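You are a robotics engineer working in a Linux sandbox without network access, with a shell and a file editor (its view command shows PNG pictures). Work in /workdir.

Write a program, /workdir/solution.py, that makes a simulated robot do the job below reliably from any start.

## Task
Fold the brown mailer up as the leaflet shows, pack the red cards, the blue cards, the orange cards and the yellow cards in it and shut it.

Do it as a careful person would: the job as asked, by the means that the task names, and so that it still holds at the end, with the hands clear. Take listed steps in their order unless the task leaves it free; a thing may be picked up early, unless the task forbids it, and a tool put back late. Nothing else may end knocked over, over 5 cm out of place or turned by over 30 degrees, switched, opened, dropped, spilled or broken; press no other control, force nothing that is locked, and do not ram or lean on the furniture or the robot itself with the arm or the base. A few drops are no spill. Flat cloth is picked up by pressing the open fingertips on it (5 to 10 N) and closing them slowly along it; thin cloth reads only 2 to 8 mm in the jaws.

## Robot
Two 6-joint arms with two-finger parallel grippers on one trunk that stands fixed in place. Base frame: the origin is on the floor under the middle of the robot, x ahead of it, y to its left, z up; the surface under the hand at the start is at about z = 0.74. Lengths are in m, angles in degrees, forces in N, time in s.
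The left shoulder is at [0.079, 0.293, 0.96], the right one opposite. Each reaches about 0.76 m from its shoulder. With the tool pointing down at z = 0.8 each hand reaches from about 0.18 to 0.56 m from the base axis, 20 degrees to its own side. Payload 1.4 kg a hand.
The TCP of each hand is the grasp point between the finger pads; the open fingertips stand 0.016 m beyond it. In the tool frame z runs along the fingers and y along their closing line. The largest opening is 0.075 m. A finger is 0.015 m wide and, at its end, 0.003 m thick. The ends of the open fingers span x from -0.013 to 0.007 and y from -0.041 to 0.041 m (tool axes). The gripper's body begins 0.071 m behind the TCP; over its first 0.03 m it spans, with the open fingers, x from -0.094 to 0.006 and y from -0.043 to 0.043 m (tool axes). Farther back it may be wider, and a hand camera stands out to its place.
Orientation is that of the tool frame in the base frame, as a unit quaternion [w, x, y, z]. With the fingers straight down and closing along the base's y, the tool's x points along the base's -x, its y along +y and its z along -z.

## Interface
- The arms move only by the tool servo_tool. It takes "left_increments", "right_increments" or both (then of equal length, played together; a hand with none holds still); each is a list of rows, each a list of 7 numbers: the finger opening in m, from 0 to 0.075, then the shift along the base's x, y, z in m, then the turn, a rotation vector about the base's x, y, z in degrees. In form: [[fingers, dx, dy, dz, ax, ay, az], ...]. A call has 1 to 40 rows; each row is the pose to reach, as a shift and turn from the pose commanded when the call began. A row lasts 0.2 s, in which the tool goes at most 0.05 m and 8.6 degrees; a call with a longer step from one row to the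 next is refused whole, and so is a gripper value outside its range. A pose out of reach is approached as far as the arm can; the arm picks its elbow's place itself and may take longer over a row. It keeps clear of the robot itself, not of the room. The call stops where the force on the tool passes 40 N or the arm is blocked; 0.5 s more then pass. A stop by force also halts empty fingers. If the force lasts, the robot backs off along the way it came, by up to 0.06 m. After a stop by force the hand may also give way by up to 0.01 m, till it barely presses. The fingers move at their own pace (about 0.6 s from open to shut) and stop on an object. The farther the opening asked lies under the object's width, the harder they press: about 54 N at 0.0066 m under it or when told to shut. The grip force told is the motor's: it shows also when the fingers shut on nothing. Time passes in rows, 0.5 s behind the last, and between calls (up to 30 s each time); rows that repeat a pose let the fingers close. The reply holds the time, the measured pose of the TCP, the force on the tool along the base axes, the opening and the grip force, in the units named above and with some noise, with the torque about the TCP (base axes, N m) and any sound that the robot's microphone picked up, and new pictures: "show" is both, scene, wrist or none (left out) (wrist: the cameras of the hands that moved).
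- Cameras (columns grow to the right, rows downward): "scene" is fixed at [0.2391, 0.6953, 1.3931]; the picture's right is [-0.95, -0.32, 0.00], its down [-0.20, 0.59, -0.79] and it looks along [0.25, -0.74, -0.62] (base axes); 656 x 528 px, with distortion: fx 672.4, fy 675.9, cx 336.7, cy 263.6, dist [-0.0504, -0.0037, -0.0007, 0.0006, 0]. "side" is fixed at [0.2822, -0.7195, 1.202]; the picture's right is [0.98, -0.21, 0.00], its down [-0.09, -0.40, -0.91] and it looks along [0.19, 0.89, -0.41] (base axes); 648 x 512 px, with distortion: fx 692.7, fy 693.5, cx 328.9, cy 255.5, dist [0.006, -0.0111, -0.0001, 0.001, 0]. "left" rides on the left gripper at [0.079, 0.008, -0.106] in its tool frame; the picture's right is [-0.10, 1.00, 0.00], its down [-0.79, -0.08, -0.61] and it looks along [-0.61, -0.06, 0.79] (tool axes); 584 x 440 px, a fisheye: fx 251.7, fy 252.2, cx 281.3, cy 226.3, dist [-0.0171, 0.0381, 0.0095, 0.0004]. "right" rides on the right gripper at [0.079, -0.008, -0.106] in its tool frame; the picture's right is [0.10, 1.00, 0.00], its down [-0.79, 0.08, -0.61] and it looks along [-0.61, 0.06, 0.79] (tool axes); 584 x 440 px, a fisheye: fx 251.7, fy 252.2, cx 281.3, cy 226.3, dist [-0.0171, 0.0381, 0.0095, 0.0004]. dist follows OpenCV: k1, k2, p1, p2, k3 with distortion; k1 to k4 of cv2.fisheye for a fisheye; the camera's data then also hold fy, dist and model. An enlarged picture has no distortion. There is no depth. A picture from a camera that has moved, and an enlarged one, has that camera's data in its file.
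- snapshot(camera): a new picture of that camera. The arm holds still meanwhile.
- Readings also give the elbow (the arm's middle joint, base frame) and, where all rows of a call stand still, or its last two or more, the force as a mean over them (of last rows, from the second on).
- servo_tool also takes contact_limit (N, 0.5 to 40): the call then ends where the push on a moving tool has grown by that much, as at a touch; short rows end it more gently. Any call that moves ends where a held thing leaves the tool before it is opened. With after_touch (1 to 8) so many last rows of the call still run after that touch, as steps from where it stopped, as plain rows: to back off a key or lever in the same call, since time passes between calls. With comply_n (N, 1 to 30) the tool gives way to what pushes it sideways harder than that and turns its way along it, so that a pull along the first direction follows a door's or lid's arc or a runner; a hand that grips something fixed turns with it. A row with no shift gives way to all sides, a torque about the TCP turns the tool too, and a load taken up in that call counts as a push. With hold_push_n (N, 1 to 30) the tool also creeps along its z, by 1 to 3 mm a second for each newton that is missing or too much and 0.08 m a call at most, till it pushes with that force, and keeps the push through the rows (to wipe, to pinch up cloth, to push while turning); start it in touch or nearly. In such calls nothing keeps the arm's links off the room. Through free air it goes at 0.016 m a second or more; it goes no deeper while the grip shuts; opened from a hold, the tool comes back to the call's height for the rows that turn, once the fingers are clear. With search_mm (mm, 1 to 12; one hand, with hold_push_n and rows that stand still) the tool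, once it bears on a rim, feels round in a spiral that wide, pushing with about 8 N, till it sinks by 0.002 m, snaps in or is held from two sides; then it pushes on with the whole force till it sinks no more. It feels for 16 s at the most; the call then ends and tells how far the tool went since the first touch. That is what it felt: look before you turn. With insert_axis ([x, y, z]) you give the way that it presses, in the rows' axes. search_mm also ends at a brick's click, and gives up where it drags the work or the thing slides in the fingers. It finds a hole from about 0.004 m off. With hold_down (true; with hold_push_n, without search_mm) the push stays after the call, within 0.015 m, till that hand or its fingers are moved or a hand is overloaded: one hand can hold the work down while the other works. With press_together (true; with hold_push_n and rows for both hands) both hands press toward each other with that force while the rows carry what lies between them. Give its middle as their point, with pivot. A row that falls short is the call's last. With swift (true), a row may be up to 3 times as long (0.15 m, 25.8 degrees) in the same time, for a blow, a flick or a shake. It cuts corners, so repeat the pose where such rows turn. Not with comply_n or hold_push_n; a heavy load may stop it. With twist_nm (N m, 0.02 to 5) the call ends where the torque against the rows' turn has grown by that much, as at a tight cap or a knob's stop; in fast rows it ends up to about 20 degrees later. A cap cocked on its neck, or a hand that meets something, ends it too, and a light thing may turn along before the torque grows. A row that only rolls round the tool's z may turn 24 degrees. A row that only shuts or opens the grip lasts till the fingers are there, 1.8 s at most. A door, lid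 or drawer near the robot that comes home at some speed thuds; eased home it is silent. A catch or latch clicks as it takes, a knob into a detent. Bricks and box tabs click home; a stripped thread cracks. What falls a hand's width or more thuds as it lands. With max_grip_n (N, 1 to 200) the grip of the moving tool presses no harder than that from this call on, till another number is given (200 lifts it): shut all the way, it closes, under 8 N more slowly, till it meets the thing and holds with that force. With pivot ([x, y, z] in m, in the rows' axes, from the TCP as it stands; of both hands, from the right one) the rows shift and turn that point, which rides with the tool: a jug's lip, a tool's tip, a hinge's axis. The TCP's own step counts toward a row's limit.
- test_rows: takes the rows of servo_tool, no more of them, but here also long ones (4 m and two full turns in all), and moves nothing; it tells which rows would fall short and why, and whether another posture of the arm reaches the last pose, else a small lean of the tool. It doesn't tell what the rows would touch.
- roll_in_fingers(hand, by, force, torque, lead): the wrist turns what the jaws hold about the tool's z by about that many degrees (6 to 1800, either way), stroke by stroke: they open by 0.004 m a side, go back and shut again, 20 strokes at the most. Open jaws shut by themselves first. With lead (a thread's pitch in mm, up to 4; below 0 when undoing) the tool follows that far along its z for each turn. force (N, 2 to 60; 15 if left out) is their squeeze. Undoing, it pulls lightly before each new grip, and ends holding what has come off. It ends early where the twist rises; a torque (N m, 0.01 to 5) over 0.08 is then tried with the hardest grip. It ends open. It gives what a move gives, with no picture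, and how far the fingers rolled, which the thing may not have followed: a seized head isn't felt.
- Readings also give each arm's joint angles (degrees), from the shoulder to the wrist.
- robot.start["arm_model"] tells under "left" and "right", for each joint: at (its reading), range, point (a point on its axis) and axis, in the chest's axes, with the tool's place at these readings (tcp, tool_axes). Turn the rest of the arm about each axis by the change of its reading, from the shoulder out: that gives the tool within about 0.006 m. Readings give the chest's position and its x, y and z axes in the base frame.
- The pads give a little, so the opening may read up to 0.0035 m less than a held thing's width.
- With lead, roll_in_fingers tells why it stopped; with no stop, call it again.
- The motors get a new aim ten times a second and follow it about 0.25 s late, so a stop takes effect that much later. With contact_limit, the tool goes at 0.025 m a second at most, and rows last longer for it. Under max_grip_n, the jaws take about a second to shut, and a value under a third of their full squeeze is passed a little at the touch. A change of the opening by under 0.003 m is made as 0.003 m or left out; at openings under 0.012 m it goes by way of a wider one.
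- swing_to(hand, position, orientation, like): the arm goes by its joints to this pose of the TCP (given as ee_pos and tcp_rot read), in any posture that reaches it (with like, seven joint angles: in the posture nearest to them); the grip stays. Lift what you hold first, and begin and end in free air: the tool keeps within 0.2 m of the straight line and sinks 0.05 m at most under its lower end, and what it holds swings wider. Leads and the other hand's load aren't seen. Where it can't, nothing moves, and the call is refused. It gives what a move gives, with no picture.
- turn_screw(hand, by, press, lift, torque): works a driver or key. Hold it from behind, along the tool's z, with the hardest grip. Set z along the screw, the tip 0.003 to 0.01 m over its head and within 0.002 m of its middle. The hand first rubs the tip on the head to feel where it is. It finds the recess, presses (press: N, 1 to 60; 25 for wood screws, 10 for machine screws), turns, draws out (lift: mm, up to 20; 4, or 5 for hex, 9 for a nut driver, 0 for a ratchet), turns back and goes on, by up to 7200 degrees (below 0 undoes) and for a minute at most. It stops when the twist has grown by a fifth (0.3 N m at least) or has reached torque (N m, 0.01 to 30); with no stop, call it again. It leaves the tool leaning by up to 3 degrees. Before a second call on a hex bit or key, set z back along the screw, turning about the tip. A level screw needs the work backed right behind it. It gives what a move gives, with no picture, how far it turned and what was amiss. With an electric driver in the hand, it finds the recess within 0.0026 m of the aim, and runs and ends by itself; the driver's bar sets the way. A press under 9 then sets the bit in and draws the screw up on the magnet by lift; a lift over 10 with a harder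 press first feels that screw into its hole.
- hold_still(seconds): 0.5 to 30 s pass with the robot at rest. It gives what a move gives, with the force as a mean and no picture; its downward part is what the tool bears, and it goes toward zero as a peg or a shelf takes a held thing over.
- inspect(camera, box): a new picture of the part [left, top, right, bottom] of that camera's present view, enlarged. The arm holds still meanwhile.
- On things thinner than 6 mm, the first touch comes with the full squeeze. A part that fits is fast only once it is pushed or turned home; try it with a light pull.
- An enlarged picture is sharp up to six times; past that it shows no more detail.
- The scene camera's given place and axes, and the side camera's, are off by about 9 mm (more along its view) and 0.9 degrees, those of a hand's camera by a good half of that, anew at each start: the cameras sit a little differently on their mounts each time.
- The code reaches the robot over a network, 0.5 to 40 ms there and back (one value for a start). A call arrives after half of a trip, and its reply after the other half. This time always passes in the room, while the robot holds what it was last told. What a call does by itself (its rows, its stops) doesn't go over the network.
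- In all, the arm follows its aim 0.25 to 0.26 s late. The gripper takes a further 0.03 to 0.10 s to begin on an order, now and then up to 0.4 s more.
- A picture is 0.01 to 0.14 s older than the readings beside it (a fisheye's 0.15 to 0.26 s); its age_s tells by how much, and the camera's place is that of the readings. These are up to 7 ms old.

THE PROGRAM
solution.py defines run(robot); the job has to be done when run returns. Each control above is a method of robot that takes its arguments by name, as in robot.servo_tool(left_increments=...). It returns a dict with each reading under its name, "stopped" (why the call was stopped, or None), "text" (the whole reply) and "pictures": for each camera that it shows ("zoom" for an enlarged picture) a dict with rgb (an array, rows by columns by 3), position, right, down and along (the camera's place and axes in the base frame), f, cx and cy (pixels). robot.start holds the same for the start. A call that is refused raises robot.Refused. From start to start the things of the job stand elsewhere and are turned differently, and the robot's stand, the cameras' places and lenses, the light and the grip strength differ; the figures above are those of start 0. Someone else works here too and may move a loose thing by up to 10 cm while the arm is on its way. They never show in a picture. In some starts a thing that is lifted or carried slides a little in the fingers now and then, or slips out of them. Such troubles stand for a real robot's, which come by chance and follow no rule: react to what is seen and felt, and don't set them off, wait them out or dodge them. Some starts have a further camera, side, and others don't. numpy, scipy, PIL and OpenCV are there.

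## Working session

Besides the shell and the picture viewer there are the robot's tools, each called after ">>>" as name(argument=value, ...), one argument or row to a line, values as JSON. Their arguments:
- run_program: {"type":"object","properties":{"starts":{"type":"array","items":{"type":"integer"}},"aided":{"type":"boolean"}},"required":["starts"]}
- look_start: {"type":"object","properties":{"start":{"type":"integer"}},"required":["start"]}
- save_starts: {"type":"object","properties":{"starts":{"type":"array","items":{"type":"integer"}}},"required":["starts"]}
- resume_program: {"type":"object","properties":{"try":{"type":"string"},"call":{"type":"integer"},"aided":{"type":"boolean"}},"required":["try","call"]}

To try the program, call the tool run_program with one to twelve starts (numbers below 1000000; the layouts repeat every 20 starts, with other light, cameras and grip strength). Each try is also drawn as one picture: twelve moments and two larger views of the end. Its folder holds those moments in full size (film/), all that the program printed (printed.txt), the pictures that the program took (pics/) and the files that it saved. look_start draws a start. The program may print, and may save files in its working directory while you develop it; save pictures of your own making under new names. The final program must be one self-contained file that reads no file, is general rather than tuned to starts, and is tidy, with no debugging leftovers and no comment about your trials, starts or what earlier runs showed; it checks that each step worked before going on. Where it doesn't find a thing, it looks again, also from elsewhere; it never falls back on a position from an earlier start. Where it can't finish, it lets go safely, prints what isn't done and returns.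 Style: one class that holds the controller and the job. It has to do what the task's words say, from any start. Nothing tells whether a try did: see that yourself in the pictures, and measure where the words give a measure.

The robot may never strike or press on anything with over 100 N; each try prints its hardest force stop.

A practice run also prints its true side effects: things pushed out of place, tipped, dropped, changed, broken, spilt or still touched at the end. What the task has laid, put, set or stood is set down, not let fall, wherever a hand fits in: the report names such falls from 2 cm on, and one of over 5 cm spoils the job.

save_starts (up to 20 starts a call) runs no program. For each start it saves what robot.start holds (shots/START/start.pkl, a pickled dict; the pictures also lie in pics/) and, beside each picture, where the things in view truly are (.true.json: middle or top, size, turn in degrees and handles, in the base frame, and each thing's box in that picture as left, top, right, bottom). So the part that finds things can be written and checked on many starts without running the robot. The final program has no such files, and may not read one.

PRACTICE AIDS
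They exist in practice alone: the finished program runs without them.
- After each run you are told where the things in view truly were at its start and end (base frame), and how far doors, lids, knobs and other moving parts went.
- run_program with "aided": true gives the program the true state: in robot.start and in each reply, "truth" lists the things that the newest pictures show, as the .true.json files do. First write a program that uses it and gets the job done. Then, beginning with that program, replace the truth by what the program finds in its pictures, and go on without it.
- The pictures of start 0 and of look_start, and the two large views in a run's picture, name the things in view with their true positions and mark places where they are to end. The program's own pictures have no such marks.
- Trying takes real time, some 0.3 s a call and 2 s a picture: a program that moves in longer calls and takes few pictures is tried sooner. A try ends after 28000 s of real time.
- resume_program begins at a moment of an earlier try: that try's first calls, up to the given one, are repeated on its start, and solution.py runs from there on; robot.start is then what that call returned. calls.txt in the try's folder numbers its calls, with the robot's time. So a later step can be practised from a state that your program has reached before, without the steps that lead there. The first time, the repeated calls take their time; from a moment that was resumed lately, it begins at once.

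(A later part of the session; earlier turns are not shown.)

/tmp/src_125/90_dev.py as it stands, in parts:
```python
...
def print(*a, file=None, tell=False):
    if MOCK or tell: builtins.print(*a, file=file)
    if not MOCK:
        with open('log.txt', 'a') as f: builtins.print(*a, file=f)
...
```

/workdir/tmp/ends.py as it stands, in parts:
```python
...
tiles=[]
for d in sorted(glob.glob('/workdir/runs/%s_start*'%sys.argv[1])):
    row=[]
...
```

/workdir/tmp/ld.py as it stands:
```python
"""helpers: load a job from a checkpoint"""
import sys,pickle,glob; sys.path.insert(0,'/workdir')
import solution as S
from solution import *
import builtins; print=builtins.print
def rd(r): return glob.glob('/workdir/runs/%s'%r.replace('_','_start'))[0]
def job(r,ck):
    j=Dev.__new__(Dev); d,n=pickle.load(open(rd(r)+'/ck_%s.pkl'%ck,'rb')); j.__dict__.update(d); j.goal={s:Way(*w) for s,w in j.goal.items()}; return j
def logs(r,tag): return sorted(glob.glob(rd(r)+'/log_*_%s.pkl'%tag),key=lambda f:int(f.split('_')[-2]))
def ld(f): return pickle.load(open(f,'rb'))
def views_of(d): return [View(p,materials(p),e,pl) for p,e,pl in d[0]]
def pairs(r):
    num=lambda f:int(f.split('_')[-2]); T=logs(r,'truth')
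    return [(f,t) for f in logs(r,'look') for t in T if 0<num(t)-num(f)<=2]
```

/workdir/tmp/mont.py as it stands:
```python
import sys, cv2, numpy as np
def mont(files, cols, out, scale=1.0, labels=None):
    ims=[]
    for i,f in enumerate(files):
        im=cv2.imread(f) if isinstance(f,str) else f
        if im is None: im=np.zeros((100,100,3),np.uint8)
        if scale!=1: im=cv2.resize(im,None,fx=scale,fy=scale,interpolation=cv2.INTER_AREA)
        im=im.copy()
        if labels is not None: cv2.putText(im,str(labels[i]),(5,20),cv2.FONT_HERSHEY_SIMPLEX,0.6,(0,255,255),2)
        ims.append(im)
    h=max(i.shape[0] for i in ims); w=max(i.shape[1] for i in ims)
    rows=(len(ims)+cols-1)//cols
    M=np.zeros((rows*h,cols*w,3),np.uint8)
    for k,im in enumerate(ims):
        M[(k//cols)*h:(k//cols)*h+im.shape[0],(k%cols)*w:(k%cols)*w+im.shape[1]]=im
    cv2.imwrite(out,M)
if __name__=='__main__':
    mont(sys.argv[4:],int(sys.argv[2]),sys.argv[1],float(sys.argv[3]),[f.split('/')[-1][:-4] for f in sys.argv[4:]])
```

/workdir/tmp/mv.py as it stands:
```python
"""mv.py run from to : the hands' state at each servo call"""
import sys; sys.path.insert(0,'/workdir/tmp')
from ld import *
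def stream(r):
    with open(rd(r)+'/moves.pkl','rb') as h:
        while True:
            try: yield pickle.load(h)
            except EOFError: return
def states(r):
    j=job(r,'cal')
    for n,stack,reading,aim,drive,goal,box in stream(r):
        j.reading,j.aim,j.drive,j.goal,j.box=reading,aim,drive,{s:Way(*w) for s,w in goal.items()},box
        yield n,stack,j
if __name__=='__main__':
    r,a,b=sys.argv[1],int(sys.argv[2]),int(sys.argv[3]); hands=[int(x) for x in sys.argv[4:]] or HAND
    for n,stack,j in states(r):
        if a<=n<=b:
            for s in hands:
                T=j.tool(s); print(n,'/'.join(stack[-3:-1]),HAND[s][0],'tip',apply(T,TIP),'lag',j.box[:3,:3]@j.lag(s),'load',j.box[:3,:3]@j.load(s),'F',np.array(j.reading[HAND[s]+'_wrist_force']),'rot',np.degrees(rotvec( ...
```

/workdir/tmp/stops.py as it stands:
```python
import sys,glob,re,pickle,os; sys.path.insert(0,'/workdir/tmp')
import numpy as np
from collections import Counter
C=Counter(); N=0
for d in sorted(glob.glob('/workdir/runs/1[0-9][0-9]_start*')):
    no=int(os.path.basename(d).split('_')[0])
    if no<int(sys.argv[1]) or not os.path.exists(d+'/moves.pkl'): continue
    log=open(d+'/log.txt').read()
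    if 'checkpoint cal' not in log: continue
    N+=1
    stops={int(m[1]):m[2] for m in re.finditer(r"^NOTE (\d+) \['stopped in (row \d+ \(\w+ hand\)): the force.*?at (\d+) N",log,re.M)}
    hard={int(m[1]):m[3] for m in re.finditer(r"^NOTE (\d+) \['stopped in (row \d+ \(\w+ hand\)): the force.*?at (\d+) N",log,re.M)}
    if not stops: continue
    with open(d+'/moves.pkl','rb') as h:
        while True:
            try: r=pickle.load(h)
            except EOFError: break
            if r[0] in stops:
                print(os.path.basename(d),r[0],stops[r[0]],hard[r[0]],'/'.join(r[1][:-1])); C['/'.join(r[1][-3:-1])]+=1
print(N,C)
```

```bash
cd /workdir && python3 tmp/stops.py 126; echo; tail -22 runs/126_start332/log.txt | cut -c1-260; echo; tail -22 runs/126_start334/log.txt | cut -c1-260
```

```text
126_start320 317 row 6 (left hand) 40 attempt/crease_front_wall/pinch_panel/pinch_up
126_start329 278 row 2 (left hand) 40 insist/<lambda>/pinch_panel/pinch_up
126_start332 257 row 3 (left hand) 40 attempt/crease_front_wall/pinch_panel/pinch_up
126_start332 273 row 1 (left hand) 40 attempt/crease_front_wall/pinch_panel/pinch_up
126_start334 323 row 19 (right hand) 40 insist/<lambda>/pinch_panel/pinch_up
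126_start334 491 row 3 (left hand) 40 insist/<lambda>/build_side/latch_side
126_start336 362 row 15 (right hand) 40 insist/<lambda>/pinch_panel/pinch_up
12 Counter({'pinch_panel/pinch_up': 6, 'build_side/latch_side': 1})

#238 look 0.64 [435.1  74.6] -0.5 back 73 lid -71 beL -2 beR -2 {back lid beL beR}
pinch 61.0 54.1 30.1
#250 look 0.65 [433.4  74.4] -0.5 front 11 {front}
settle 2.3 1.3
NOTE 257 ['stopped in row 3 (left hand): the force on the tool passed its limit at 40 N (the readings are from after the stop); the commanded pose is now the measured one']
STOPS 257 servo_tool ['stops so far: 1, the hardest at 40 N'] stopped in row 3 (left hand): the force on the tool passed its limit at 40 N (the readings are from after the stop); the commanded pose is now the measured one
STOPPED stopped in row 3 (left hand): the force on the tool passed its limit at 40 N (the readings are from after the stop); the commanded pose is now the measured one
settle 12.5 1.8
#264 look 0.64 [434.7  74.4] -0.1 front 13 back 71 lid -70 flap 68 beL -2 wL 90 beR -2 wR 95 {front back lid flap beL wL beR wR}
pinch 59.8 52.9 30.2
NOTE 273 ['stopped in row 1 (left hand): the force on the tool passed its limit at 40 N (the readings are from after the stop); the commanded pose is now the measured one']
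STOPS 273 servo_tool ['stops so far: 2, the hardest at 40 N'] stopped in row 1 (left hand): the force on the tool passed its limit at 40 N (the readings are from after the stop); the commanded pose is now the measured one
STOPPED stopped in row 1 (left hand): the force on the tool passed its limit at 40 N (the readings are from after the stop); the commanded pose is now the measured one
NOTE 275 ['left hand out of reach, approached as far as the arm can: row 4 (row 4: joint 4 at its end (1 is at the shoulder); short by 0.008 m and 0.0 degrees)']
NOTE 276 ['left hand out of reach, approached as far as the arm can: row 1 (row 1: joint 4 at its end (1 is at the shoulder); short by 0.01 m and 0.0 degrees)']
NOTE 277 ['left hand out of reach, approached as far as the arm can: row 1 (row 1: joint 4 at its end (1 is at the shoulder); short by 0.016 m and 0.0 degrees)']
NOTE 278 ['left hand out of reach, approached as far as the arm can: row 1 (row 1: joint 4 at its end (1 is at the shoulder); short by 0.018 m and 0.0 degrees)']
NOTE 279 ['left hand out of reach, approached as far as the arm can: row 1 (row 1: joint 4 at its end (1 is at the shoulder); short by 0.026 m and 0.0 degrees)']
NOTE 281 ['left hand out of reach, approached as far as the arm can: row 5 (row 5: joint 4 at its end (1 is at the shoulder); short by 0.013 m and 0.0 degrees)']
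NOTE 282 ['left hand out of reach, approached as far as the arm can: row 1 (row 1: joint 4 at its end (1 is at the shoulder); short by 0.027 m and 3.0 degrees)']
SETBACK 282 j.crease_walls() a pose is out of reach
END call 282 t 531

  B feR 8/0.2(-2,1) 19/0.6(-1,2) 28/0.9(0,2) 36/1.3(1,3) 46/1.9(-1,3) 62/2.3(-2,2) 83/1.6(-5,-0) 97/1.7(-1,2) 114/1.1(-1,3) 130/1.0(0,5) 143/1.0(0,6) 153/0.7(2,5) 161/0.7(2,4)
#429 look 0.64 [395.7   8.8] -0.3 feR 94 front 78 lid -72 {feR front lid}
  B beR 17/0.3(-7,1) 27/0.5(-1,-1) 38/0.8(-2,-1) 49/1.1(-2,-1) 60/1.3(-1,-1) 73/1.0(-1,-0) 84/1.4(-0,-0) 97/1.1(4,0) 110/0.0(1,1) 121/0.8(-2,2) 133/1.1(1,2) 142/1.2(2,2) 149/0.9(2,3) 155/1.2(2,2)
#458 look 0.62 [396.2   9.4] -0.3 beR 93 back 62 lid -72 {beR back lid}
== checkpoint ears call 458
ear grip 2.2
#472 look 0.54 [397.5   9.9] 1.2 front 86 {front}
settle 2.4 0.5
  B oR 10/0.5(1,-2) 21/0.9(1,-1) 32/1.5(2,-3) 46/1.3(3,-3) 58/1.4(3,-3) 69/1.1(3,-3) 74/1.1(3,-3) 79/1.2(2,-3) 85/1.3(2,-3)
[ 29.4 -96.5  79.6] [-0.3  1.3 -0.6] [19.  89.3 21.5] 2.2 []
[ 31.7 -76.   53.5] [  0.4   0.2 -12.7] [19.1 89.2 21.4] 2.2 []
[ 31.5 -76.   53.6] [  0.5   0.2 -12.8] [-16.4 -61.2  76.5] 43.2 []
[ 33.  -75.6  56.2] [-0.1 -0.3 -4.6] [-18.7 -63.   39.6] 29.2 []
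[ 33.  -75.2  55.7] [-0.2 -0.6 -4.4] [-18.6 -61.5  29.2] 31.3 []
[ 32.9 -74.8  55.1] [-0.3 -0.9 -4.1] [-19.2 -61.6  18.4] 31.7 []
NOTE 491 ['stopped in row 3 (left hand): the force on the tool passed its limit at 40 N (the readings are from after the stop) (hand on the other arm); the commanded pose is now the measured one']
STOPS 491 servo_tool ['stops so far: 2, the hardest at 40 N'] stopped in row 3 (left hand): the force on the tool passed its limit at 40 N (the readings are from after the stop) (hand on the other arm); the commanded pose is now the measured one
STOPPED stopped in row 3 (left hand): the force on the tool passed its limit at 40 N (the readings are from after the stop) (hand on the other arm); the commanded pose is now the measured one
settle 10.0 1.1
settle 5.8 1.2
SETBACK 503 j.build_sides([RIGHT]) the mailer is not to be seen
END call 503 t 1044
```

```bash
cd /workdir && python3 tmp/mv.py 126_332 252 282 1 2>&1 | cut -c1-230
```

```text
252 pinch_panel/pinch_up l tip [342.3 110.3 752.9] lag [-2.1 -0.7  0.5] load [ -8.8  41.  123.4] F [-0.1  0.   1.7] rot [ 0.1  0.1 -0.1] q [ 28.  27. 124.  20.  75. -59.] op 75.0
253 pinch_up/settle l tip [340.6 110.1 754.4] lag [-0.4 -0.5 -1.1] load [ 0.6 -0.4 -3.8] F [ 3.  -1.6 -2.2] rot [-0.3 -0.2  0.1] q [ 28.  26. 125.  20.  75. -59.] op 75.0
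254 pinch_up/settle l tip [340.2 109.6 752.9] lag [0.1 0.  0.4] load [-0.3  0.4  2.6] F [ 0.9 -0.7  0.2] rot [ 0.2 -0.   0.2] q [ 29.  27. 125.  20.  75. -59.] op 75.0
255 pinch_panel/pinch_up l tip [338.5 109.1 743.6] lag [ 1.7  0.5 -0.3] load [-1.1  1.5  9.5] F [ 2.1 -0.1  2. ] rot [0.3 0.  0. ] q [ 29.  28. 125.  18.  75. -58.] op 75.0
256 pinch_panel/pinch_up l tip [331.4 115.5 738.5] lag [ 8.8 -5.9  4.9] load [ 0.3 -0.3 -0.2] F [ 5.5  0.1 28.2] rot [0.9 1.5 0.6] q [ 29.  29. 126.  18.  75. -58.] op 74.5
257 pinch_panel/pinch_up l tip [340.3 109.7 743.4] lag [ 4.5 -0.2  0.1] load [ -3.    0.4 -28.4] F [1.2 0.  1.2] rot [ 0.  -0.   0.1] q [ 29.  28. 125.  18.  75. -59.] op 67.2
258 insist/back_off l tip [337.7 110.9 745.1] lag [ 2.6 -1.1 -1.7] load [ 0.7 -0.2 -3.7] F [-2.  1.  2.] rot [ 0.3  0.6 -0. ] q [ 29.  28. 125.  19.  75. -59.] op 75.0
259 insist/back_off l tip [332.2 128.  857.7] lag [ 6.6 -6.3  3.8] load [ 16.8 -17.2 -88. ] F [ 3.1 -1.  -0.3] rot [1.2 1.8 0.1] q [ 26.  12. 116.  46.  75. -61.] op 75.0
260 look/park l tip [372.1 243.  884.4] lag [ 7.9 -8.   5.6] load [  5.3 -25.5 -21.7] F [-3.7 -0.6 -0.6] rot [-0.2  2.1  0.3] q [  2.   5. 118.  44.  74. -43.] op 75.0
261 park/settle l tip [381.6 234.6 890.7] lag [-1.6  0.4 -0.7] load [-0.9  1.3 -2.9] F [0.8 0.4 0.4] rot [ 0.2 -0.2  0. ] q [  4.   5. 117.  43.  75. -41.] op 75.0
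265 pinch_panel/make_room l tip [381.6 234.6 890.8] lag [-1.6  0.4 -0.8] load [-0.1  0.  -0.1] F [-0.3  0.8 -0.5] rot [ 0.  -0.3 -0. ] q [  4.   5. 118.  43.  75. -41.] op 75.0
266 pinch_panel/pinch_up l tip [341.9 109.  752.5] lag [-0.6 -0.1  0.9] load [ -8.3  40.1 124.1] F [-0.5 -0.1  1.9] rot [ 0.5  0.2 -0.2] q [ 29.  27. 124.  21.  76. -59.] op 75.0
267 pinch_up/settle l tip [340.5 107.8 754.4] lag [ 0.9  1.1 -1.1] load [ 0.7 -0.1 -3.9] F [ 0.   0.8 -0.1] rot [-0.4 -0.   0. ] q [ 29.  27. 125.  20.  75. -58.] op 75.0
268 pinch_up/settle l tip [342.5 109.3 753.1] lag [-1.2 -0.4  0.2] load [-0.9 -0.3  2.7] F [-0.6  0.8  0.8] rot [ 0.  -0.1  0.1] q [ 28.  27. 124.  20.  75. -58.] op 75.0
269 pinch_panel/pinch_up l tip [341.8 110.3 743.5] lag [-0.5 -1.4 -0.2] load [-1.3  1.   9.3] F [ 0.  -0.5  1.7] rot [0.3 0.2 0.1] q [ 28.  29. 125.  18.  75. -58.] op 75.0
270 pinch_panel/pinch_up l tip [334.4 115.8 738.2] lag [ 6.9 -6.9  5.1] load [ 0.2 -0.6 -0.2] F [ 2.1  0.8 27.6] rot [1.2 1.8 0.1] q [ 28.  29. 125.  19.  75. -59.] op 74.8
271 pinch_panel/pinch_up l tip [337.5 115.7 738.1] lag [ 8.4 -6.8  5.5] load [ -3.8   0.5 -25.6] F [-1.7 -0.4 26.4] rot [1.7 1.6 0.1] q [ 28.  30. 124.  20.  76. -59.] op 59.8
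272 pinch_panel/pinch_up l tip [352.4 111.7 758.3] lag [ 2.2 -2.8  4.2] load [-18.2  -1.1 -43.5] F [-2.6 -0.4 27.8] rot [ 0.9 -0.3 -1. ] q [ 20.  60.  72.  79.  61. -70.] op 52.9
273 pinch_panel/pinch_up l tip [335.2 112.3 774.3] lag [ 19.4  -3.4 -11.8] load [ -1.6   0.9 -29.9] F [ 2.3 -1.8 -0.5] rot [1.5 5.  0.7] q [ 20.  59.  72.  84.  59. -69.] op 69.4
274 insist/back_off l tip [343.9 110.4 769.1] lag [-8.7  1.9  5.1] load [-1.8  0.4 -0. ] F [ 0.  -0.2  0.6] rot [-0.5 -2.7 -0.8] q [ 20.  59.  72.  81.  60. -69.] op 74.8
275 insist/back_off l tip [364.7 123.2 787.9] lag [-8.6  0.6 73.6] load [-8.6 -4.9 -9.2] F [ 0.  -0.1 -1.1] rot [-0.4 -3.7 -1.5] q [ 18.  60.  65.  88.  62. -72.] op 75.0
276 insist/back_off l tip [366.7 123.3 798.1] lag [-10.6   0.5  63.4] load [-2.3 -0.2  0.6] F [ 0.3  0.1 -0.6] rot [-0.6 -5.1 -1.5] q [ 18.  58.  66.  88.  62. -72.] op 75.0
277 insist/back_off l tip [365.5 124.4 802.4] lag [-9.4 -0.6 59.1] load [-1.5 -0.2  2.3] F [ 7.2 -2.4 -1.4] rot [-0.6 -5.3 -1.3] q [ 18.  57.  67.  88.  62. -72.] op 75.0
278 insist/back_off l tip [364.5 124.2 809.3] lag [-8.3 -0.3 52.2] load [-1.6 -0.2  1.6] F [ 1.9 -0.6 -1.1] rot [-0.7 -5.5 -1.3] q [ 18.  56.  67.  88.  62. -72.] op 75.0
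279 insist/back_off l tip [363.1 124.3 813.1] lag [-6.9 -0.4 48.4] load [-0.6  0.1  3.6] F [ 0.6 -0.4 -0.7] rot [-0.7 -5.9 -1.1] q [ 18.  55.  68.  88.  62. -71.] op 75.0
280 insist/back_off l tip [368.5 124.4 798.8] lag [-5.5 -0.1 14.2] load [-0.1  1.  11.3] F [ 2.  -0.5 -0.6] rot [-0.6 -5.6 -0.6] q [ 18.  51.  76.  78.  63. -71.] op 75.0
281 insist/back_off l tip [385.1 136.  837.7] lag [-3.7 -0.2 23.8] load [ -7.8  -4.4 -13. ] F [ 2.1 -1.4 -0.7] rot [-0.7 -6.2 -0.8] q [ 16.  50.  67.  88.  64. -73.] op 75.0
282 look/park l tip [384.8 136.1 839.6] lag [-4.8 98.9 50.4] load [-0.2 -0.3 -0.5] F [ 1.4 -0.3 -0.7] rot [ -4.5  28.2 -41.4] q [ 16.  50.  67.  88.  64. -73.] op 75.0
```

```bash
cd /workdir && diff /tmp/src_122/30_fold.py src/30_fold.py | grep -c '^[<>]'; diff /tmp/src_122/10_arm.py src/10_arm.py; diff /tmp/src_122/00_head.py src/00_head.py | head -30; for p in 320:317:1 329:278:1 334:323:-1 336:362:-1; do IFS=: read s c h <<< "$p"; echo == $s; python3 tmp/mv.py 126_$s $((c-2)) $c $h 2>&1 | cut -c1-230 | sed 's/pinch_panel.pinch_up//'; done
```

```text
25
36a37
> LOW, HIGH = 26, 74  # how high a pack is carried: over other packs, and over walls
61a63
> Shift = namedtuple('Shift', 'colour hand held tilt spot ways')
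116a119,123
> 
> 
> def drawn_back(way, by):
>     """The way point moved back along the fingers."""
>     return way._replace(pose=way.pose @ pose(np.eye(3), -by * W))
== 320
315  l tip [299.7  94.7 745.8] lag [-1.3  1.4 -2.4] load [-1.7  2.6 10.1] F [2.2 0.2 4.3] rot [-0.2 -0.2  0. ] q [ 37.  23. 134.   9.  74. -51.] op 74.9
316  l tip [293.2 100.1 740.6] lag [ 5.2 -4.1  2.7] load [ 0.3 -0.2 -1.3] F [ 6.   0.8 26. ] rot [0.5 1.6 0.6] q [ 37.  24. 134.  10.  74. -51.] op 74.6
317  l tip [302.3  95.8 745.8] lag [ 0.7  0.2 -2.2] load [ -2.6  -1.7 -30.1] F [-0.7  0.1  2. ] rot [-0.5  0.5  0.3] q [ 37.  23. 133.  10.  73. -51.] op 61.3
== 329
276  l tip [310.5  56.8 757.7] lag [ 4.6 -2.2  4.1] load [-17.5  -2.8 -43.9] F [-3.3  0.6 26.8] rot [ 0.9  0.5 -0.9] q [ 33.  54.  82.  65.  54. -60.] op 54.0
277  l tip [303.9  56.5 762.9] lag [11.2 -1.9 -1.1] load [ -0.1  -0.1 -27. ] F [-3.1 -0.9 27.1] rot [ 0.7  2.4 -0.4] q [ 33.  54.  82.  67.  53. -60.] op 73.3
278  l tip [297.2  54.2 771.8] lag [-2.3  0.5 16.1] load [ -0.2   0.  -29.6] F [-0.3 -0.6 -0.4] rot [ 0.5 33.3  0.8] q [ 33.  53.  82.  69.  51. -59.] op 75.0
== 334
321  r tip [ 398.5 -176.1  740.1] lag [2.1 1.6 2.7] load [-0.2 -0.  -0.7] F [-0.6  2.7 20.1] rot [-0.9  0.4  0.3] q [ 19.  34. 115.  15.  92.  17.] op 74.5
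322  r tip [ 398.3 -173.3  740.2] lag [2.3 2.9 2.8] load [  0.8  -2.  -20.1] F [-0.1 -0.2 19.8] rot [-0.7  0.6  0.3] q [ 19.  34. 115.  15.  92.  17.] op 65.2
323  r tip [ 401.5 -170.8  764.8] lag [-0.8 10.1 -1.2] load [  4.8 -13.2 -41.9] F [ 0.5 -0.7  0.4] rot [ 4.8  0.9 -0.2] q [ 34.  48.  90.  48. 124.  29.] op 56.9
== 336
360  r tip [ 393.8 -225.   741.9] lag [2.1 1.7 1. ] load [ 0.2  0.2 -2. ] F [-0.2  1.4 22.7] rot [-1.   0.5  0.2] q [ 13.  30. 121.  14.  94.  10.] op 74.8
361  r tip [ 393.6 -221.7  741.8] lag [2.3 2.6 1.2] load [  0.4  -2.9 -21.6] F [ 0.8 -0.2 21.4] rot [-0.8  0.5  0.1] q [ 14.  31. 121.  14.  94.  10.] op 64.4
362  r tip [ 395.5 -221.5  760.5] lag [ 0.4 12.1  3.1] load [  5.2 -12.8 -43.2] F [ 0.5 -0.9  1.4] rot [12.7  0.4 -0.2] q [ 27.  37. 108.  33. 121.  19.] op 57.4
```

```bash
cd /workdir && python3 tmp/mv.py 126_334 486 498 2>&1 | cut -c1-230
```

```text
486 build_side/raise_side l tip [414.7  98.4 762.9] lag [ 6.1 -1.   6.6] load [ -0.1   0.3 -14.5] F [-1.4 -0.5 14.2] rot [0.3 0.4 0.1] q [ 35.  31. 118.   2. 109.  31.] op 2.2
486 build_side/raise_side r tip [431.  -75.8 776.3] lag [ 0.5 -0.8  0.8] load [ -6.2 -16.4  10.9] F [ 0.4  0.2 11.5] rot [-0.2  0.3 -0.3] q [  9.  48. 110. -10.  33.  27.] op 42.8
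487 build_side/latch_side l tip [383.  -73.2 817.9] lag [ 0.4 -0.6 -0.4] load [ 26.1  11.5 -34.7] F [-2.   3.9  0.8] rot [ 0.3 -0.2 -0. ] q [ 56.  42.  82.  32. 118.  50.] op 43.2
487 build_side/latch_side r tip [430.8 -75.7 776.4] lag [ 0.6 -0.8  0.8] load [  0.5   0.2 -12.8] F [ 0.6  1.2 12.2] rot [-0.   0.2 -0.3] q [  9.  48. 110. -10.  33.  27.] op 42.8
488 build_side/latch_side l tip [380.2 -68.1 780.3] lag [  3.1  -4.3 -29.8] load [-6.4  3.4 13. ] F [-5.2  3.5 15.4] rot [ 2.9 -1.6 -1.2] q [ 57.  45.  86.  25. 120.  49.] op 29.2
488 build_side/latch_side r tip [432.3 -75.1 779.3] lag [-0.9 -1.5 -2.1] load [ -0.2   0.4 -14.4] F [-1.  1.  3.] rot [ 0.2  0.  -0.2] q [  9.  48. 110. -10.  33.  27.] op 42.1
489 build_side/latch_side l tip [380.4 -67.6 770. ] lag [  2.9  -4.2 -19.5] load [  5.4  -3.9 -12.2] F [-4.5  1.5 18.4] rot [ 2.7 -0.9 -1.1] q [ 56.  47.  86.  24. 120.  49.] op 31.3
489 build_side/latch_side r tip [432.4 -74.8 778.8] lag [-1.  -1.8 -1.7] load [-0.2 -0.6 -4.4] F [0.7 2.5 2.5] rot [-0.1 -0.1 -0.1] q [  9.  48. 110. -10.  33.  27.] op 42.1
490 build_side/latch_side l tip [379.6 -67.9 759.3] lag [ 3.7 -3.9 -8.8] load [  3.2  -2.3 -14.5] F [-1.4  1.  19.6] rot [ 2.2 -0.6 -1.5] q [ 56.  47.  87.  22. 119.  48.] op 31.7
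490 build_side/latch_side r tip [432.3 -74.4 778.2] lag [-0.9 -2.2 -1.1] load [-0.3 -0.9 -4.1] F [-0.2  1.8  3. ] rot [-0.2 -0.1 -0.1] q [  9.  48. 110. -10.  33.  27.] op 42.1
491 build_side/latch_side l tip [384.1 -67.1 747.1] lag [-0.8 -4.7  3.4] load [ -0.3  -0.6 -14.9] F [ 1.5 -2.7 -0.3] rot [ 1.6 -0.9 -0.7] q [ 56.  49.  88.  19. 119.  49.] op 32.4
491 build_side/latch_side r tip [433.9 -72.8 782.4] lag [-2.5 -3.8 -5.3] load [-0.4 -1.3 -4.9] F [0.6 0.  0.2] rot [ 0.6 -0.5  0.1] q [  9.  48. 110. -10.  32.  27.] op 41.8
492 insist/back_off l tip [382.9 -64.8 747.2] lag [ 1.2 -2.3 -0.1] load [ 0.8 -0.5 -1.6] F [-1.   2.2  0.2] rot [0.3 0.4 0.6] q [ 56.  49.  88.  20. 119.  49.] op 44.3
492 insist/back_off r tip [436.5 -78.1 779.4] lag [-2.5  5.3  3. ] load [-0.4  1.7 -0.5] F [-0.9 -1.2 -1. ] rot [-1.  -0.1 -0.9] q [  8.  48. 110. -10.  33.  27.] op 53.6
493 insist/back_off l tip [357.2 -67.1 852.4] lag [ 6.9 -1.   9.1] load [ 24.9 -14.8 -42.5] F [-0.9  0.3 -1.3] rot [0.2 2.2 0. ] q [ 58.  37.  82.  40. 118.  52.] op 45.0
493 insist/back_off r tip [ 427.9 -105.   856.5] lag [1.1 1.7 5. ] load [ 18.5  39.6 -27.9] F [ 0.2 -0.2 -1.5] rot [-0.8  0.3 -0.3] q [  4.  35. 109.  10.  31.  20.] op 53.6
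494 look/park l tip [370.4 175.4 883. ] lag [ 7.1 -0.5  7. ] load [ 15.  -35.4 -34.4] F [-1.3  0.   0.1] rot [ 1.2  1.5 -0.7] q [ 19.   7. 116.  34.  78. -32.] op 74.9
494 look/park r tip [ 375.6 -156.7  885. ] lag [1.9 1.6 5. ] load [ 31.5  42.3 -72. ] F [ 0.2 -0.6  0.7] rot [-0.3 -0.4 -0.9] q [ 21.   7. 116.  32.  78. -28.] op 74.9
495 park/settle l tip [377.8 174.6 891. ] lag [-0.3  0.3 -1. ] load [ 0.7 -0.9 -5.2] F [-4.3 -0.4 -1.3] rot [-0.1 -0.3  0.1] q [ 18.   6. 116.  33.  77. -31.] op 74.9
495 park/settle r tip [ 375.6 -156.7  884.8] lag [1.9 1.6 5.2] load [-1.  -0.4  2.4] F [ 1.7 -0.6  1.2] rot [-0.2 -0.5 -0.9] q [ 21.   7. 116.  32.  78. -29.] op 74.9
496 park/settle l tip [377.9 174.6 891.2] lag [-0.4  0.3 -1.2] load [ 0.1 -0.1 -0.6] F [-0.4  0.2 -0.7] rot [ 0.  -0.3  0.1] q [ 18.   6. 116.  33.  77. -31.] op 74.9
496 park/settle r tip [ 378.  -156.1  890.4] lag [-0.5  1.  -0.4] load [ 0.9  0.5 -2.5] F [-4.8 -0.5 -2.4] rot [-0.1  0.3 -0.1] q [ 20.   8. 114.  35.  77. -29.] op 74.9
```

```bash
cd /workdir && sed -n '/checkpoint side2/,$p' runs/126_start338/log.txt | cut -c1-220; echo ======; sed -n '/checkpoint packed/,$p' runs/126_start320/log.txt | cut -c1-220; echo =====; grep -n checkpoint runs/126_start322/log.txt; wc -l runs/126_start322/log.txt
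```

```text
== checkpoint side2 call 518
plan orange [579.3 104.7] [424.3 106.2] ((25, 25, 0), 3)
plan orange [577.3 106.2] [422.4 102.6] ((25, 25, 0), 3)
drag orange
settle 3.0 4.1
settle 4.1 2.1
#534 look 0.53 [408.8 -46.2] 7.4  {}
plan red [673.5 102.9] [521.1 130.7] ((0, 38, 20), 3)
plan red [670.7 105.7] [515.7 107.8] ((0, 38, 20), 3)
drag red
settle 4.7 0.8
#545 look 0.53 [408.6 -46.4] 7.4  {}
plan red [521.9 106.6] [540.9 129.8] ((25, 25, 0), 3)
plan red [520.9 107.8] [540.2 130.8] ((25, 25, 0), 3)
drag red
#558 look 0.53 [409.  -46.2] 7.5  {}
inside
settle 4.0 1.1
#589 look 0.52 [409.  -45.8] 7.5  {}
pick red 1 22 [-0.9  1.3]
settle 2.3 1.0
grasp 74 [-0.1 -0.6 -0. ]
opening 44.6
settle 4.5 2.6
settle 2.6 4.4
settle 4.4 5.1
settle 5.1 3.4
opening 44.6
WARN moved red [547. 133.] [438.  -9.] #609
#609 look 0.52 [409.2 -46.8] 7.5  {}
inside ('red', [35.0, 37.0], -1)
pick blue -1 22 [0.4 0.7]
grasp 74 [ 1.  -1.1 -0.2]
opening 44.6
settle 2.3 3.1
settle 3.1 3.2
opening 44.6
#632 look 0.51 [408.8 -46.5] 7.5  {}
settle 4.2 3.0
inside ('red', [35.0, 39.0], -1) ('blue', [36.0, -31.0], -1)
pick orange 1 28 [0.7 0.2]
settle 2.7 3.1
settle 3.1 1.4
settle 3.5 0.5
grasp 66 [-0.3  0.4 -0.1]
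opening 44.6
settle 2.8 2.0
opening 44.6
#658 look 0.53 [409.2 -45.9] 7.5  {}
inside ('red', [35.0, 38.0], 0) ('blue', [35.0, -32.0], 0) ('orange', [-24.0, 35.0], 0)
plan yellow [ 611.3 -334.2] [ 425.9 -246.7] ((0, 38, 0), 3)
plan yellow [ 608.5 -334. ] [ 423.8 -245. ] ((0, 38, 0), 3)
drag yellow
#673 look 0.50 [409.5 -46. ] 7.5  {}
pick yellow -1 22 [ 2.  -0.4]
settle 2.8 1.8
grasp 74 [1.4 0.7 1.6]
opening 44.6
settle 4.3 1.8
settle 2.7 1.7
opening 44.6
#692 look 0.52 [409.5 -46.2] 7.5  {}
inside ('red', [35.0, 38.0], 0) ('blue', [36.0, -32.0], 0) ('orange', [-24.0, 39.0], -1) ('yellow', [-26.0, -31.0], -1)
== checkpoint packed call 696
  B lid -65/0.4(-2,2) -55/0.5(-3,2) -45/0.7(-4,2) -34/0.6(-6,3) -24/0.9(-8,1) -14/1.1(-8,-0) -3/1.0(-6,0) 8/0.8(-4,1) 16/0.6(-2,0) 21/0.5(-2,-0) 24/1.3(-1,-1) 28/1.8(-1,-1)
#721 look 0.42 [398.1 -52.6] -21.6 lid 7 {lid}
settle 2.2 3.9
settle 3.9 2.0
settle 2.4 3.5
#732 look 0.42 [399.4 -52.1] -22.0 lid 7 {lid}
  B lid 10/0.4(1,-1) 23/0.4(1,-1) 35/0.6(-0,0) 46/1.1(-0,-0) 56/1.6(1,-1) 64/2.4(2,-3) 73/2.4(3,-6)
#746 look 0.33 [399.7 -52.2] -21.8 lid 25 {lid}
[-0.3 -6.1 -3. ] [ 3.5  1.2 -2.8]
[ 3.1 -6.3  0.2] [ 3.7  2.  -4.5]
NOTE 759 ['stopped in row 2 (right hand): the held thing left the tool; the commanded pose is now the measured one']
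[ 1.4 -0.7 -1. ] [-0.5 -0.3  1. ]
[ 4.4 -1.8 -3.7] [-2.  -1.  -1.7]
[ 7.2 -2.4  9.1] [  0.    3.9 -11.1]
[ 6.6 -3.2  7.6] [  0.3   3.8 -14.8]
[ 6.3 -3.8  6.1] [  0.5   3.7 -19.4]
settle 12.3 1.3
settle 5.3 3.3
#781 look 0.46 [400.2 -53.1] -21.6 lid 87 {lid}
== checkpoint end call 781
END call 781 t 1568
======
== checkpoint packed call 677
  B lid -65/0.8(-2,4) -53/0.8(-5,5) -42/0.9(-6,5) -31/1.0(-7,3) -20/1.0(-11,2) -9/0.9(-10,0) 3/0.4(-5,1) 12/0.3(-2,-0) 17/0.4(1,0) 21/0.6(1,-0) 26/1.1(1,-1)
#701 look 0.52 [396.   60.7] -21.1 lid 4 {lid}
settle 2.4 2.7
settle 2.7 1.3
#710 look 0.49 [395.8  62.5] -20.2 lid 4 {lid}
  B lid 13/0.0(-2,-1) 26/0.0(2,1) 38/0.1(1,0) 48/0.5(1,2) 56/1.6(-2,-1) 65/2.1(-1,-5) 72/3.7(-3,-7) 73/8.1(-5,-3)
#725 look 0.47 [396.3  62.3] -20.5 lid -15 {lid}
[  2.6 -20.8 -10.6] [ 2.2  2.5 -3.3]
[ -0.2 -18.4  -8.6] [ 1.7  2.7 -2.4]
[ -0.6 -13.5  -7.3] [ 1.2  1.8 -1.3]
[-12.7 -14.7 -14.9] [ 0.7  0.5 -1.8]
[-10.3 -14.9 -17. ] [ 1.  -0.2 -1.6]
STOPPED the finger is not on the lid
opening 0.0
#771 look 0.49 [446.1  61.3] 9.2 lid 28 flap 72 wL 99 wR 97 {lid flap wL wR}
#779 look 0.44 [447.5  62.7] 8.6 lid 28 {lid}
[-3.3 -1.2 -1. ] [ 3.4  0.4 -2.1]
[ 2.3 -1.3  1.6] [ 4.   0.4 -2.8]
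[ 3.1 -1.4  1.5] [-1.   0.3 -8.3]
[-8.7 -6.3 -8.5] [-0.3  0.3 -2.9]
[-6.1 -6.3 -3.3] [ 0.6  0.9 -5.5]
[-5.9 -7.2 -4.7] [ 0.3  0.8 -9.4]
[-6.1 -8.2 -5.7] [  0.1   0.6 -14.7]
#812 look 0.52 [445.6  58.2] 9.4 lid 93 {lid}
== checkpoint end call 812
END call 812 t 1602
=====
4:== checkpoint cal call 58
399:== checkpoint wing call 908
647:== checkpoint lid call 1474
1091:== checkpoint walls call 2505
1242:== checkpoint ears call 2939
1261:== checkpoint side1 call 2984
1272:== checkpoint side2 call 3016
1310:== checkpoint packed call 3108
1329:== checkpoint end call 3188
1330 runs/126_start322/log.txt
```

```bash
cd /workdir && grep -v -E "^(settle|opening|grasp)" runs/126_start322/log.txt | sed -n 1,32p | cut -c1-160; cat tmp/pc.py | head -30; cat tmp/mp.py | head -30
```

```text
still 72.3
calibration [12, 12] 5.7
#58 look 0.85 [363.2 -34.4] -12.9  {}
== checkpoint cal call 58
shift blue [ 450.8 -261. ] [ 464. -304.] 0.0 26.0
pick blue -1 22 [1.3 1. ]
#77 look 0.86 [363.1 -34.4] -12.9  {}
shift orange [566.7 118.8] [568. 120.] 0.0 26.0
pick orange 1 22 [-0.4 -1.6]
#99 look 0.86 [363.1 -34.4] -12.9  {}
shift orange [566.8 122.1] [568. 120.] 0.0 26.0
pick orange 1 22 [0.9 0.2]
#120 look 0.84 [363.1 -34.3] -12.9  {}
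shift orange [561.8 121.7] [568. 120.] 0.0 26.0
pick orange 1 22 [2.2 0.8]
NOTE 128 ['stopped in row 3 (left hand): the held thing left the tool; the commanded pose is now the measured one']
WARN lay flat orange [563.3 121.5 749. ] [ 0.  0. 10.] #141
#145 look 0.85 [363.1 -34.3] -12.9  {}
shift orange [561.9 123.1] [568. 120.] 0.0 26.0
pick orange 1 22 [ 2.2 -0.7]
#162 look 0.85 [363.2 -34.3] -12.9  {}
shift orange [562.7 121.3] [568. 120.] 0.0 26.0
pick orange 1 22 [2.  0.1]
#181 look 0.86 [363.  -34.4] -12.9  {}
shift orange [561.4 122. ] [568. 120.] 0.0 26.0
pick orange 1 22 [2.6 0.1]
#199 look 0.85 [363.3 -34.5] -12.9  {}
shift orange [562.9 121.9] [568. 120.] 0.0 26.0
pick orange 1 22 [1.4 0. ]
#223 look 0.85 [363.  -34.5] -12.9  {}
shift orange [562.9 122.3] [568. 120.] 0.0 26.0
pick orange 1 22 [1.7 0.5]
"""pc.py cols scale run call call ... : montage of the program's own pictures by call number"""
import sys,glob; sys.path.insert(0,'/workdir/tmp'); from mont import mont
def files(r):
    d=glob.glob('/workdir/runs/%s'%r.replace('_','_start'))[0]
    calls=[int(l.split()[0]) for l in open(d+'/calls.txt') if l.split()[-1] in('snapshot','inspect')]
    P=sorted((f for f in glob.glob(d+'/pics/*.png') if not f.split('/')[-1].startswith('000_')),key=lambda f:int(f.split('/')[-1].split('_')[0]))
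    return dict(zip(calls[::-1],P[::-1]))
if __name__=='__main__':
    F=files(sys.argv[3]); C=[int(c) for c in sys.argv[4:]]
    mont([F[c] for c in C],int(sys.argv[1]),'/workdir/tmp/m1.png',float(sys.argv[2]),['%d %s'%(c,F[c].split('_')[-1][:-4]) for c in C])
"""mp.py run... : map at the cal checkpoint"""
import sys; sys.path.insert(0,'tmp')
from ld import *
from mont import mont
ims=[]
for r in sys.argv[1:]:
    j=job(r,'cal'); im=np.zeros(GRID.shape[:2]+(3,),np.uint8); im[j.table]=(60,110,60); im[j.busy()]+=np.uint8((40,40,90)); im[j.ground>0]=200
    for c,col in zip(COLOURS,((0,0,255),(255,0,0),(0,140,255),(0,255,255))): im[covered([j.packs[c]])]=col
    ims.append(cv2.resize(im[::-1,::-1],None,fx=2.4,fy=2.4,interpolation=cv2.INTER_NEAREST)); print(r,j.near[:2,3],j.inland[:2,3],j.box[:2,3])
for r in sys.argv[1:]: ims.append(cv2.imread(rd(r)+'/pics/000_scene.png') if glob.glob(rd(r)+'/pics/000_scene.png') else ld(logs(r,'start')[0])['pictures']['scene']['rgb'][...,::-1])
mont(ims,len(sys.argv)-1,'tmp/m1.png')
```

```bash
cd /workdir && python3 - <<'EOF'
import glob,re,os
from collections import defaultdict
D=defaultdict(lambda:[0,0,0])
for d in glob.glob('runs/*_start*'):
    if not os.path.exists(d+'/log.txt'): continue
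    log=open(d+'/log.txt').read(); no=int(os.path.basename(d).split('_')[0])
    n=len(re.findall('^pinch ',log,re.M))
    if n and no>60: D[no][0]+=1; D[no][1]+=n; D[no][2]+=len(re.findall(r"^NOTE.*passed its limit",log,re.M))
print(sorted(D.items()))
EOF
grep -o -E "wL [0-9]+" runs/126_start338/log.txt | tr '\n' ' '; cat tmp/ld.py; python3 tmp/pc.py 3 1 126_338 719 720 745 779 780 692
```

```text
[(89, [4, 13, 0]), (94, [8, 41, 15]), (96, [9, 36, 5]), (97, [12, 52, 4]), (98, [11, 71, 1]), (100, [12, 76, 3]), (102, [11, 71, 1]), (108, [12, 79, 0]), (110, [1, 6, 0]), (111, [1, 5, 0]), (112, [1, 4, 0]), (113, [12, 71, 1]), (121, [12, 69, 1]), (122, [10, 62, 1]), (124, [12, 74, 4]), (126, [12, 71, 7])]
wL 9 wL 16 wL 103 """helpers: load a job from a checkpoint"""
import sys,pickle,glob; sys.path.insert(0,'/workdir')
import solution as S
from solution import *
import builtins; print=builtins.print
def rd(r): return glob.glob('/workdir/runs/%s'%r.replace('_','_start'))[0]
def job(r,ck):
    j=Dev.__new__(Dev); d,n=pickle.load(open(rd(r)+'/ck_%s.pkl'%ck,'rb')); j.__dict__.update(d); j.goal={s:Way(*w) for s,w in j.goal.items()}; return j
def logs(r,tag): return sorted(glob.glob(rd(r)+'/log_*_%s.pkl'%tag),key=lambda f:int(f.split('_')[-2]))
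def ld(f): return pickle.load(open(f,'rb'))
def views_of(d): return [View(p,materials(p),e,pl) for p,e,pl in d[0]]
def pairs(r):
    num=lambda f:int(f.split('_')[-2]); T=logs(r,'truth')
    return [(f,t) for f in logs(r,'look') for t in T if 0<num(t)-num(f)<=2]
```

View /workdir/tmp/m1.png

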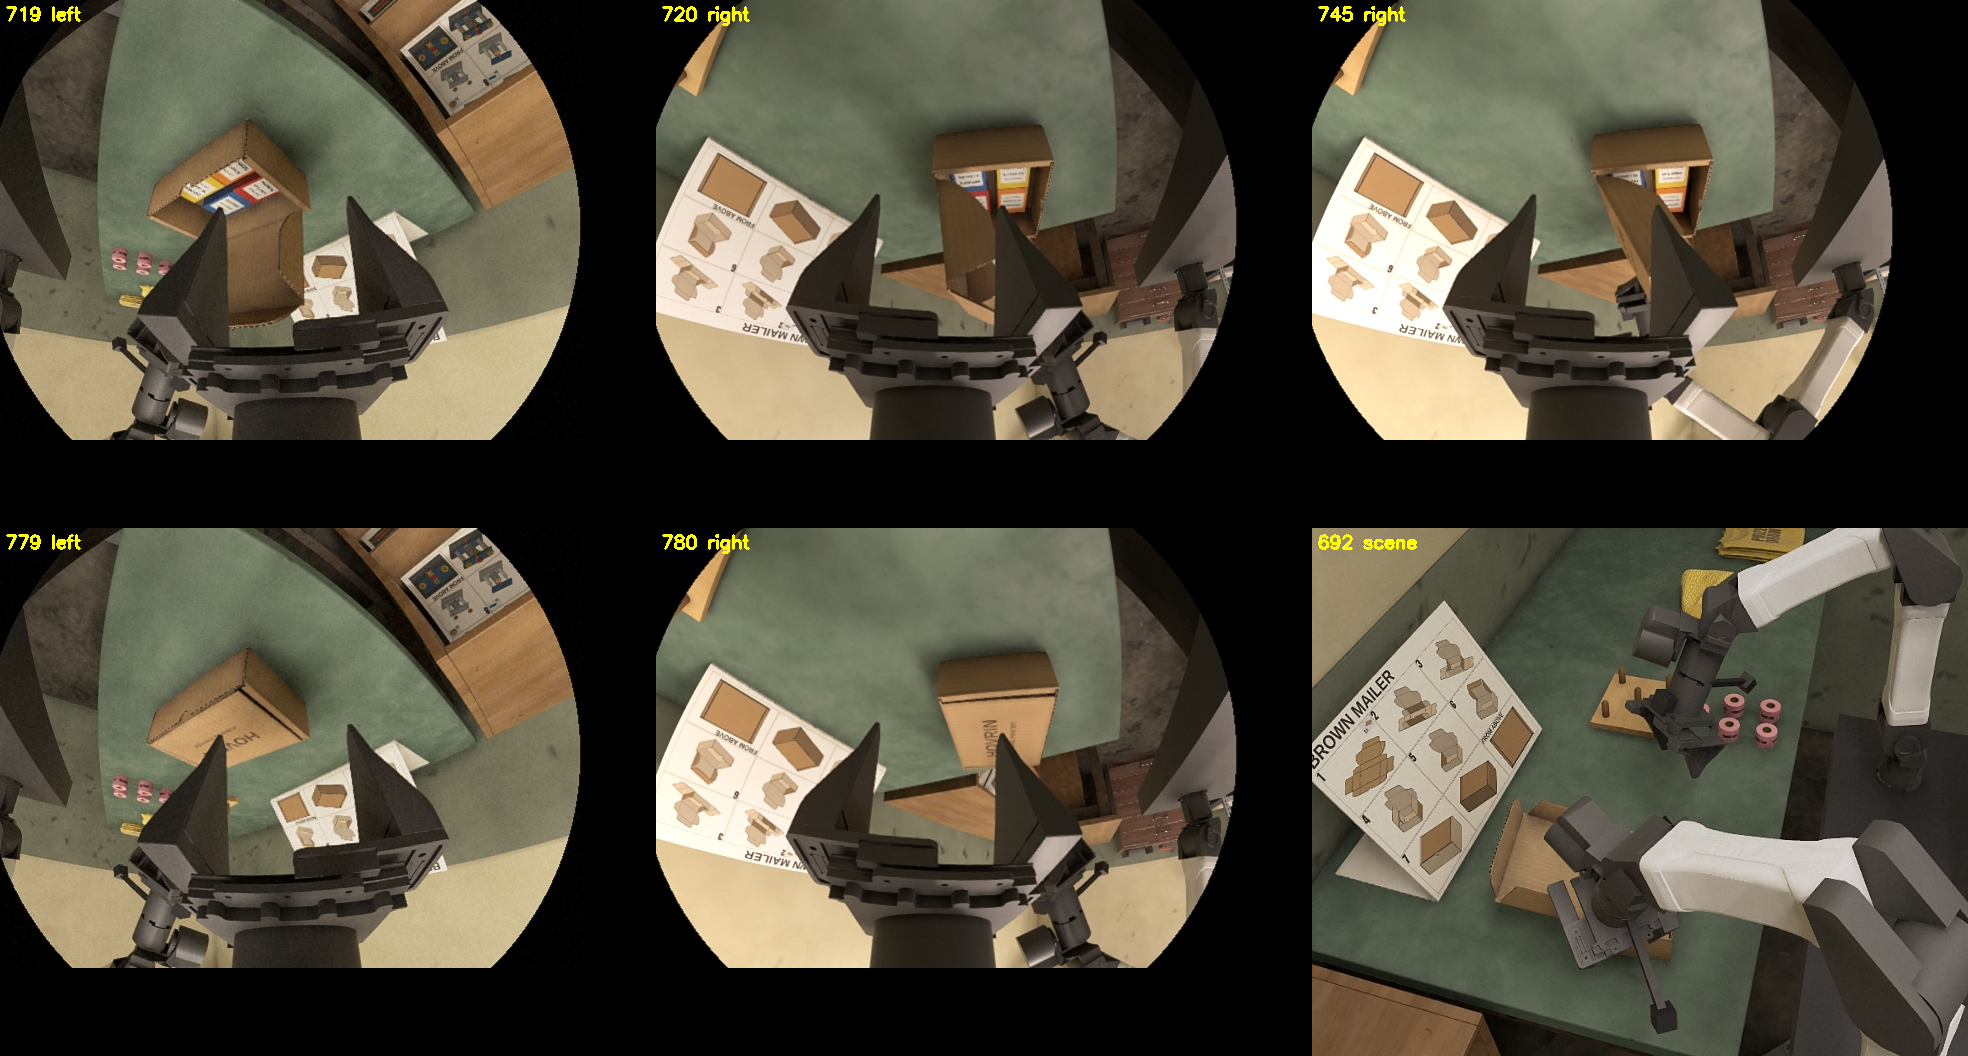

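```bash
cd /workdir && cat > tmp/wings.py <<'EOF'
import sys; sys.path.insert(0,'tmp')
from ld import *
import os
for no in sys.argv[1:]:
  for d in sorted(glob.glob('runs/%s_start*'%no)):
    r=os.path.basename(d).replace('start',''); out=[]
    for ck in 'wing lid walls ears side1 side2 packed'.split():
        if os.path.exists(d+'/ck_%s.pkl'%ck):
            A=job(r,ck).angles; out.append('%3.0f/%3.0f'%(A.get(('wing',1),0),A.get(('wing',-1),0)))
    print(r,' '.join(out), re.findall(r'wing grip ([\d.]+)',open(d+'/log.txt').read()))
EOF
python3 tmp/wings.py 126 124; grep -n "self.log" src/*.py | cut -c1-220
```

```text
126_320  98/  0  89/ 98  86/ 97  87/ 97  91/ 97  91/ 96  91/ 96 ['2.1']
126_322  98/  0  92/ 94  93/ 93  93/ 94  93/ 94  92/ 94  92/ 94 ['2.1']
126_327 101/  0  92/ 93  93/ 93  93/ 94  92/ 95  92/ 95  91/ 95 ['2.1']
126_328  98/  0  92/ 95  93/ 98  93/ 97  92/ 96  93/ 96  92/ 97 ['2.2']
126_329  97/  0  91/ 96  92/ 98  92/ 97  92/ 98  92/ 98  91/ 99 ['2.1']
126_331  95/  0  90/ 97  90/ 96  87/ 96  92/ 96  92/ 96  92/ 96 ['2.2']
126_332  94/  0  91/ 95 ['2.0']
126_334  96/  0  90/ 96  92/ 96  88/ 96 ['2.2']
126_335  97/  0  90/ 98  88/ 98  88/ 99  90/ 97  90/ 98  89/ 97 ['2.2']
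126_336 100/  0  86/ 96  88/ 96  88/ 96  90/ 95  90/ 95  90/ 96 ['2.0']
126_337  98/  0  90/ 96  87/ 96  86/ 96  91/ 95  91/ 95  91/ 95 ['2.0']
126_338 103/  0  93/ 94  93/ 96  94/ 96  93/ 96  93/ 96  92/ 95 ['1.9']
124_260 100/  0  92/ 95  92/ 98  91/ 98  92/ 97  91/ 97  91/ 97 ['2.0']
124_262  99/  0  92/ 93  92/ 94  92/ 94  92/ 95  92/ 94  92/ 95 ['2.1']
124_263  97/  0  92/ 92  93/ 93  93/ 92  93/ 93  92/ 93  92/ 93 ['2.2']
124_266 100/  0  93/ 92  93/ 92  92/ 93  92/ 94  92/ 94  92/ 94 ['2.2']
124_267  98/  0  92/ 91  94/ 93  93/ 92  93/ 93  93/ 93  92/ 93 ['2.0']
124_268 100/  0  93/ 94  93/ 95  92/ 96  92/ 97  92/ 97  91/ 97 ['2.1']
124_269 101/  0  91/ 95  93/ 96  93/ 96  93/ 96  93/ 96  92/ 96 ['2.1']
124_270  99/  0  92/ 93  91/ 93  90/ 93  91/ 94  92/ 93  92/ 94 ['2.0']
124_273  98/  0  92/ 92  92/ 94  92/ 94  92/ 93  92/ 93  92/ 93 ['2.2']
124_275  95/  0  90/ 96  87/ 97  89/ 96  91/ 95  91/ 96  91/ 95 ['2.0']
124_276  98/  0  92/ 94  92/ 97  92/ 96  92/ 97  92/ 96  92/ 96 ['1.9']
124_278 100/  0  92/ 93  93/ 94  93/ 93  92/ 93  92/ 92  92/ 93 ['2.0']
src/20_look.py:72:            self.log('tour', [(s, q, view.picture) for s, q, view in shots])
src/20_look.py:140:            self.log('look', ([(v.picture, v.eye, v.play) for v in views], self.box, dict(self.angles), creases))
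src/25_pack.py:229:            self.log('flat', ([(v.picture, v.eye, v.play) for v in views], self.box, dict(self.angles), ()))
src/25_pack.py:290:        self.log('inside', ([(view.picture, view.eye, view.play)], self.box, dict(self.angles), ()))
src/90_dev.py:59:        self.log('map', {k: getattr(self, k) for k in ('table', 'ground', 'near', 'far', 'packs', 'box')})
src/90_dev.py:86:        self.log('truth', (self.gauge @ self.true_box, dict(T), set(self.fresh), {c: self.seen.get(c + ' cards') for c in COLOURS}, self.gauge))
```

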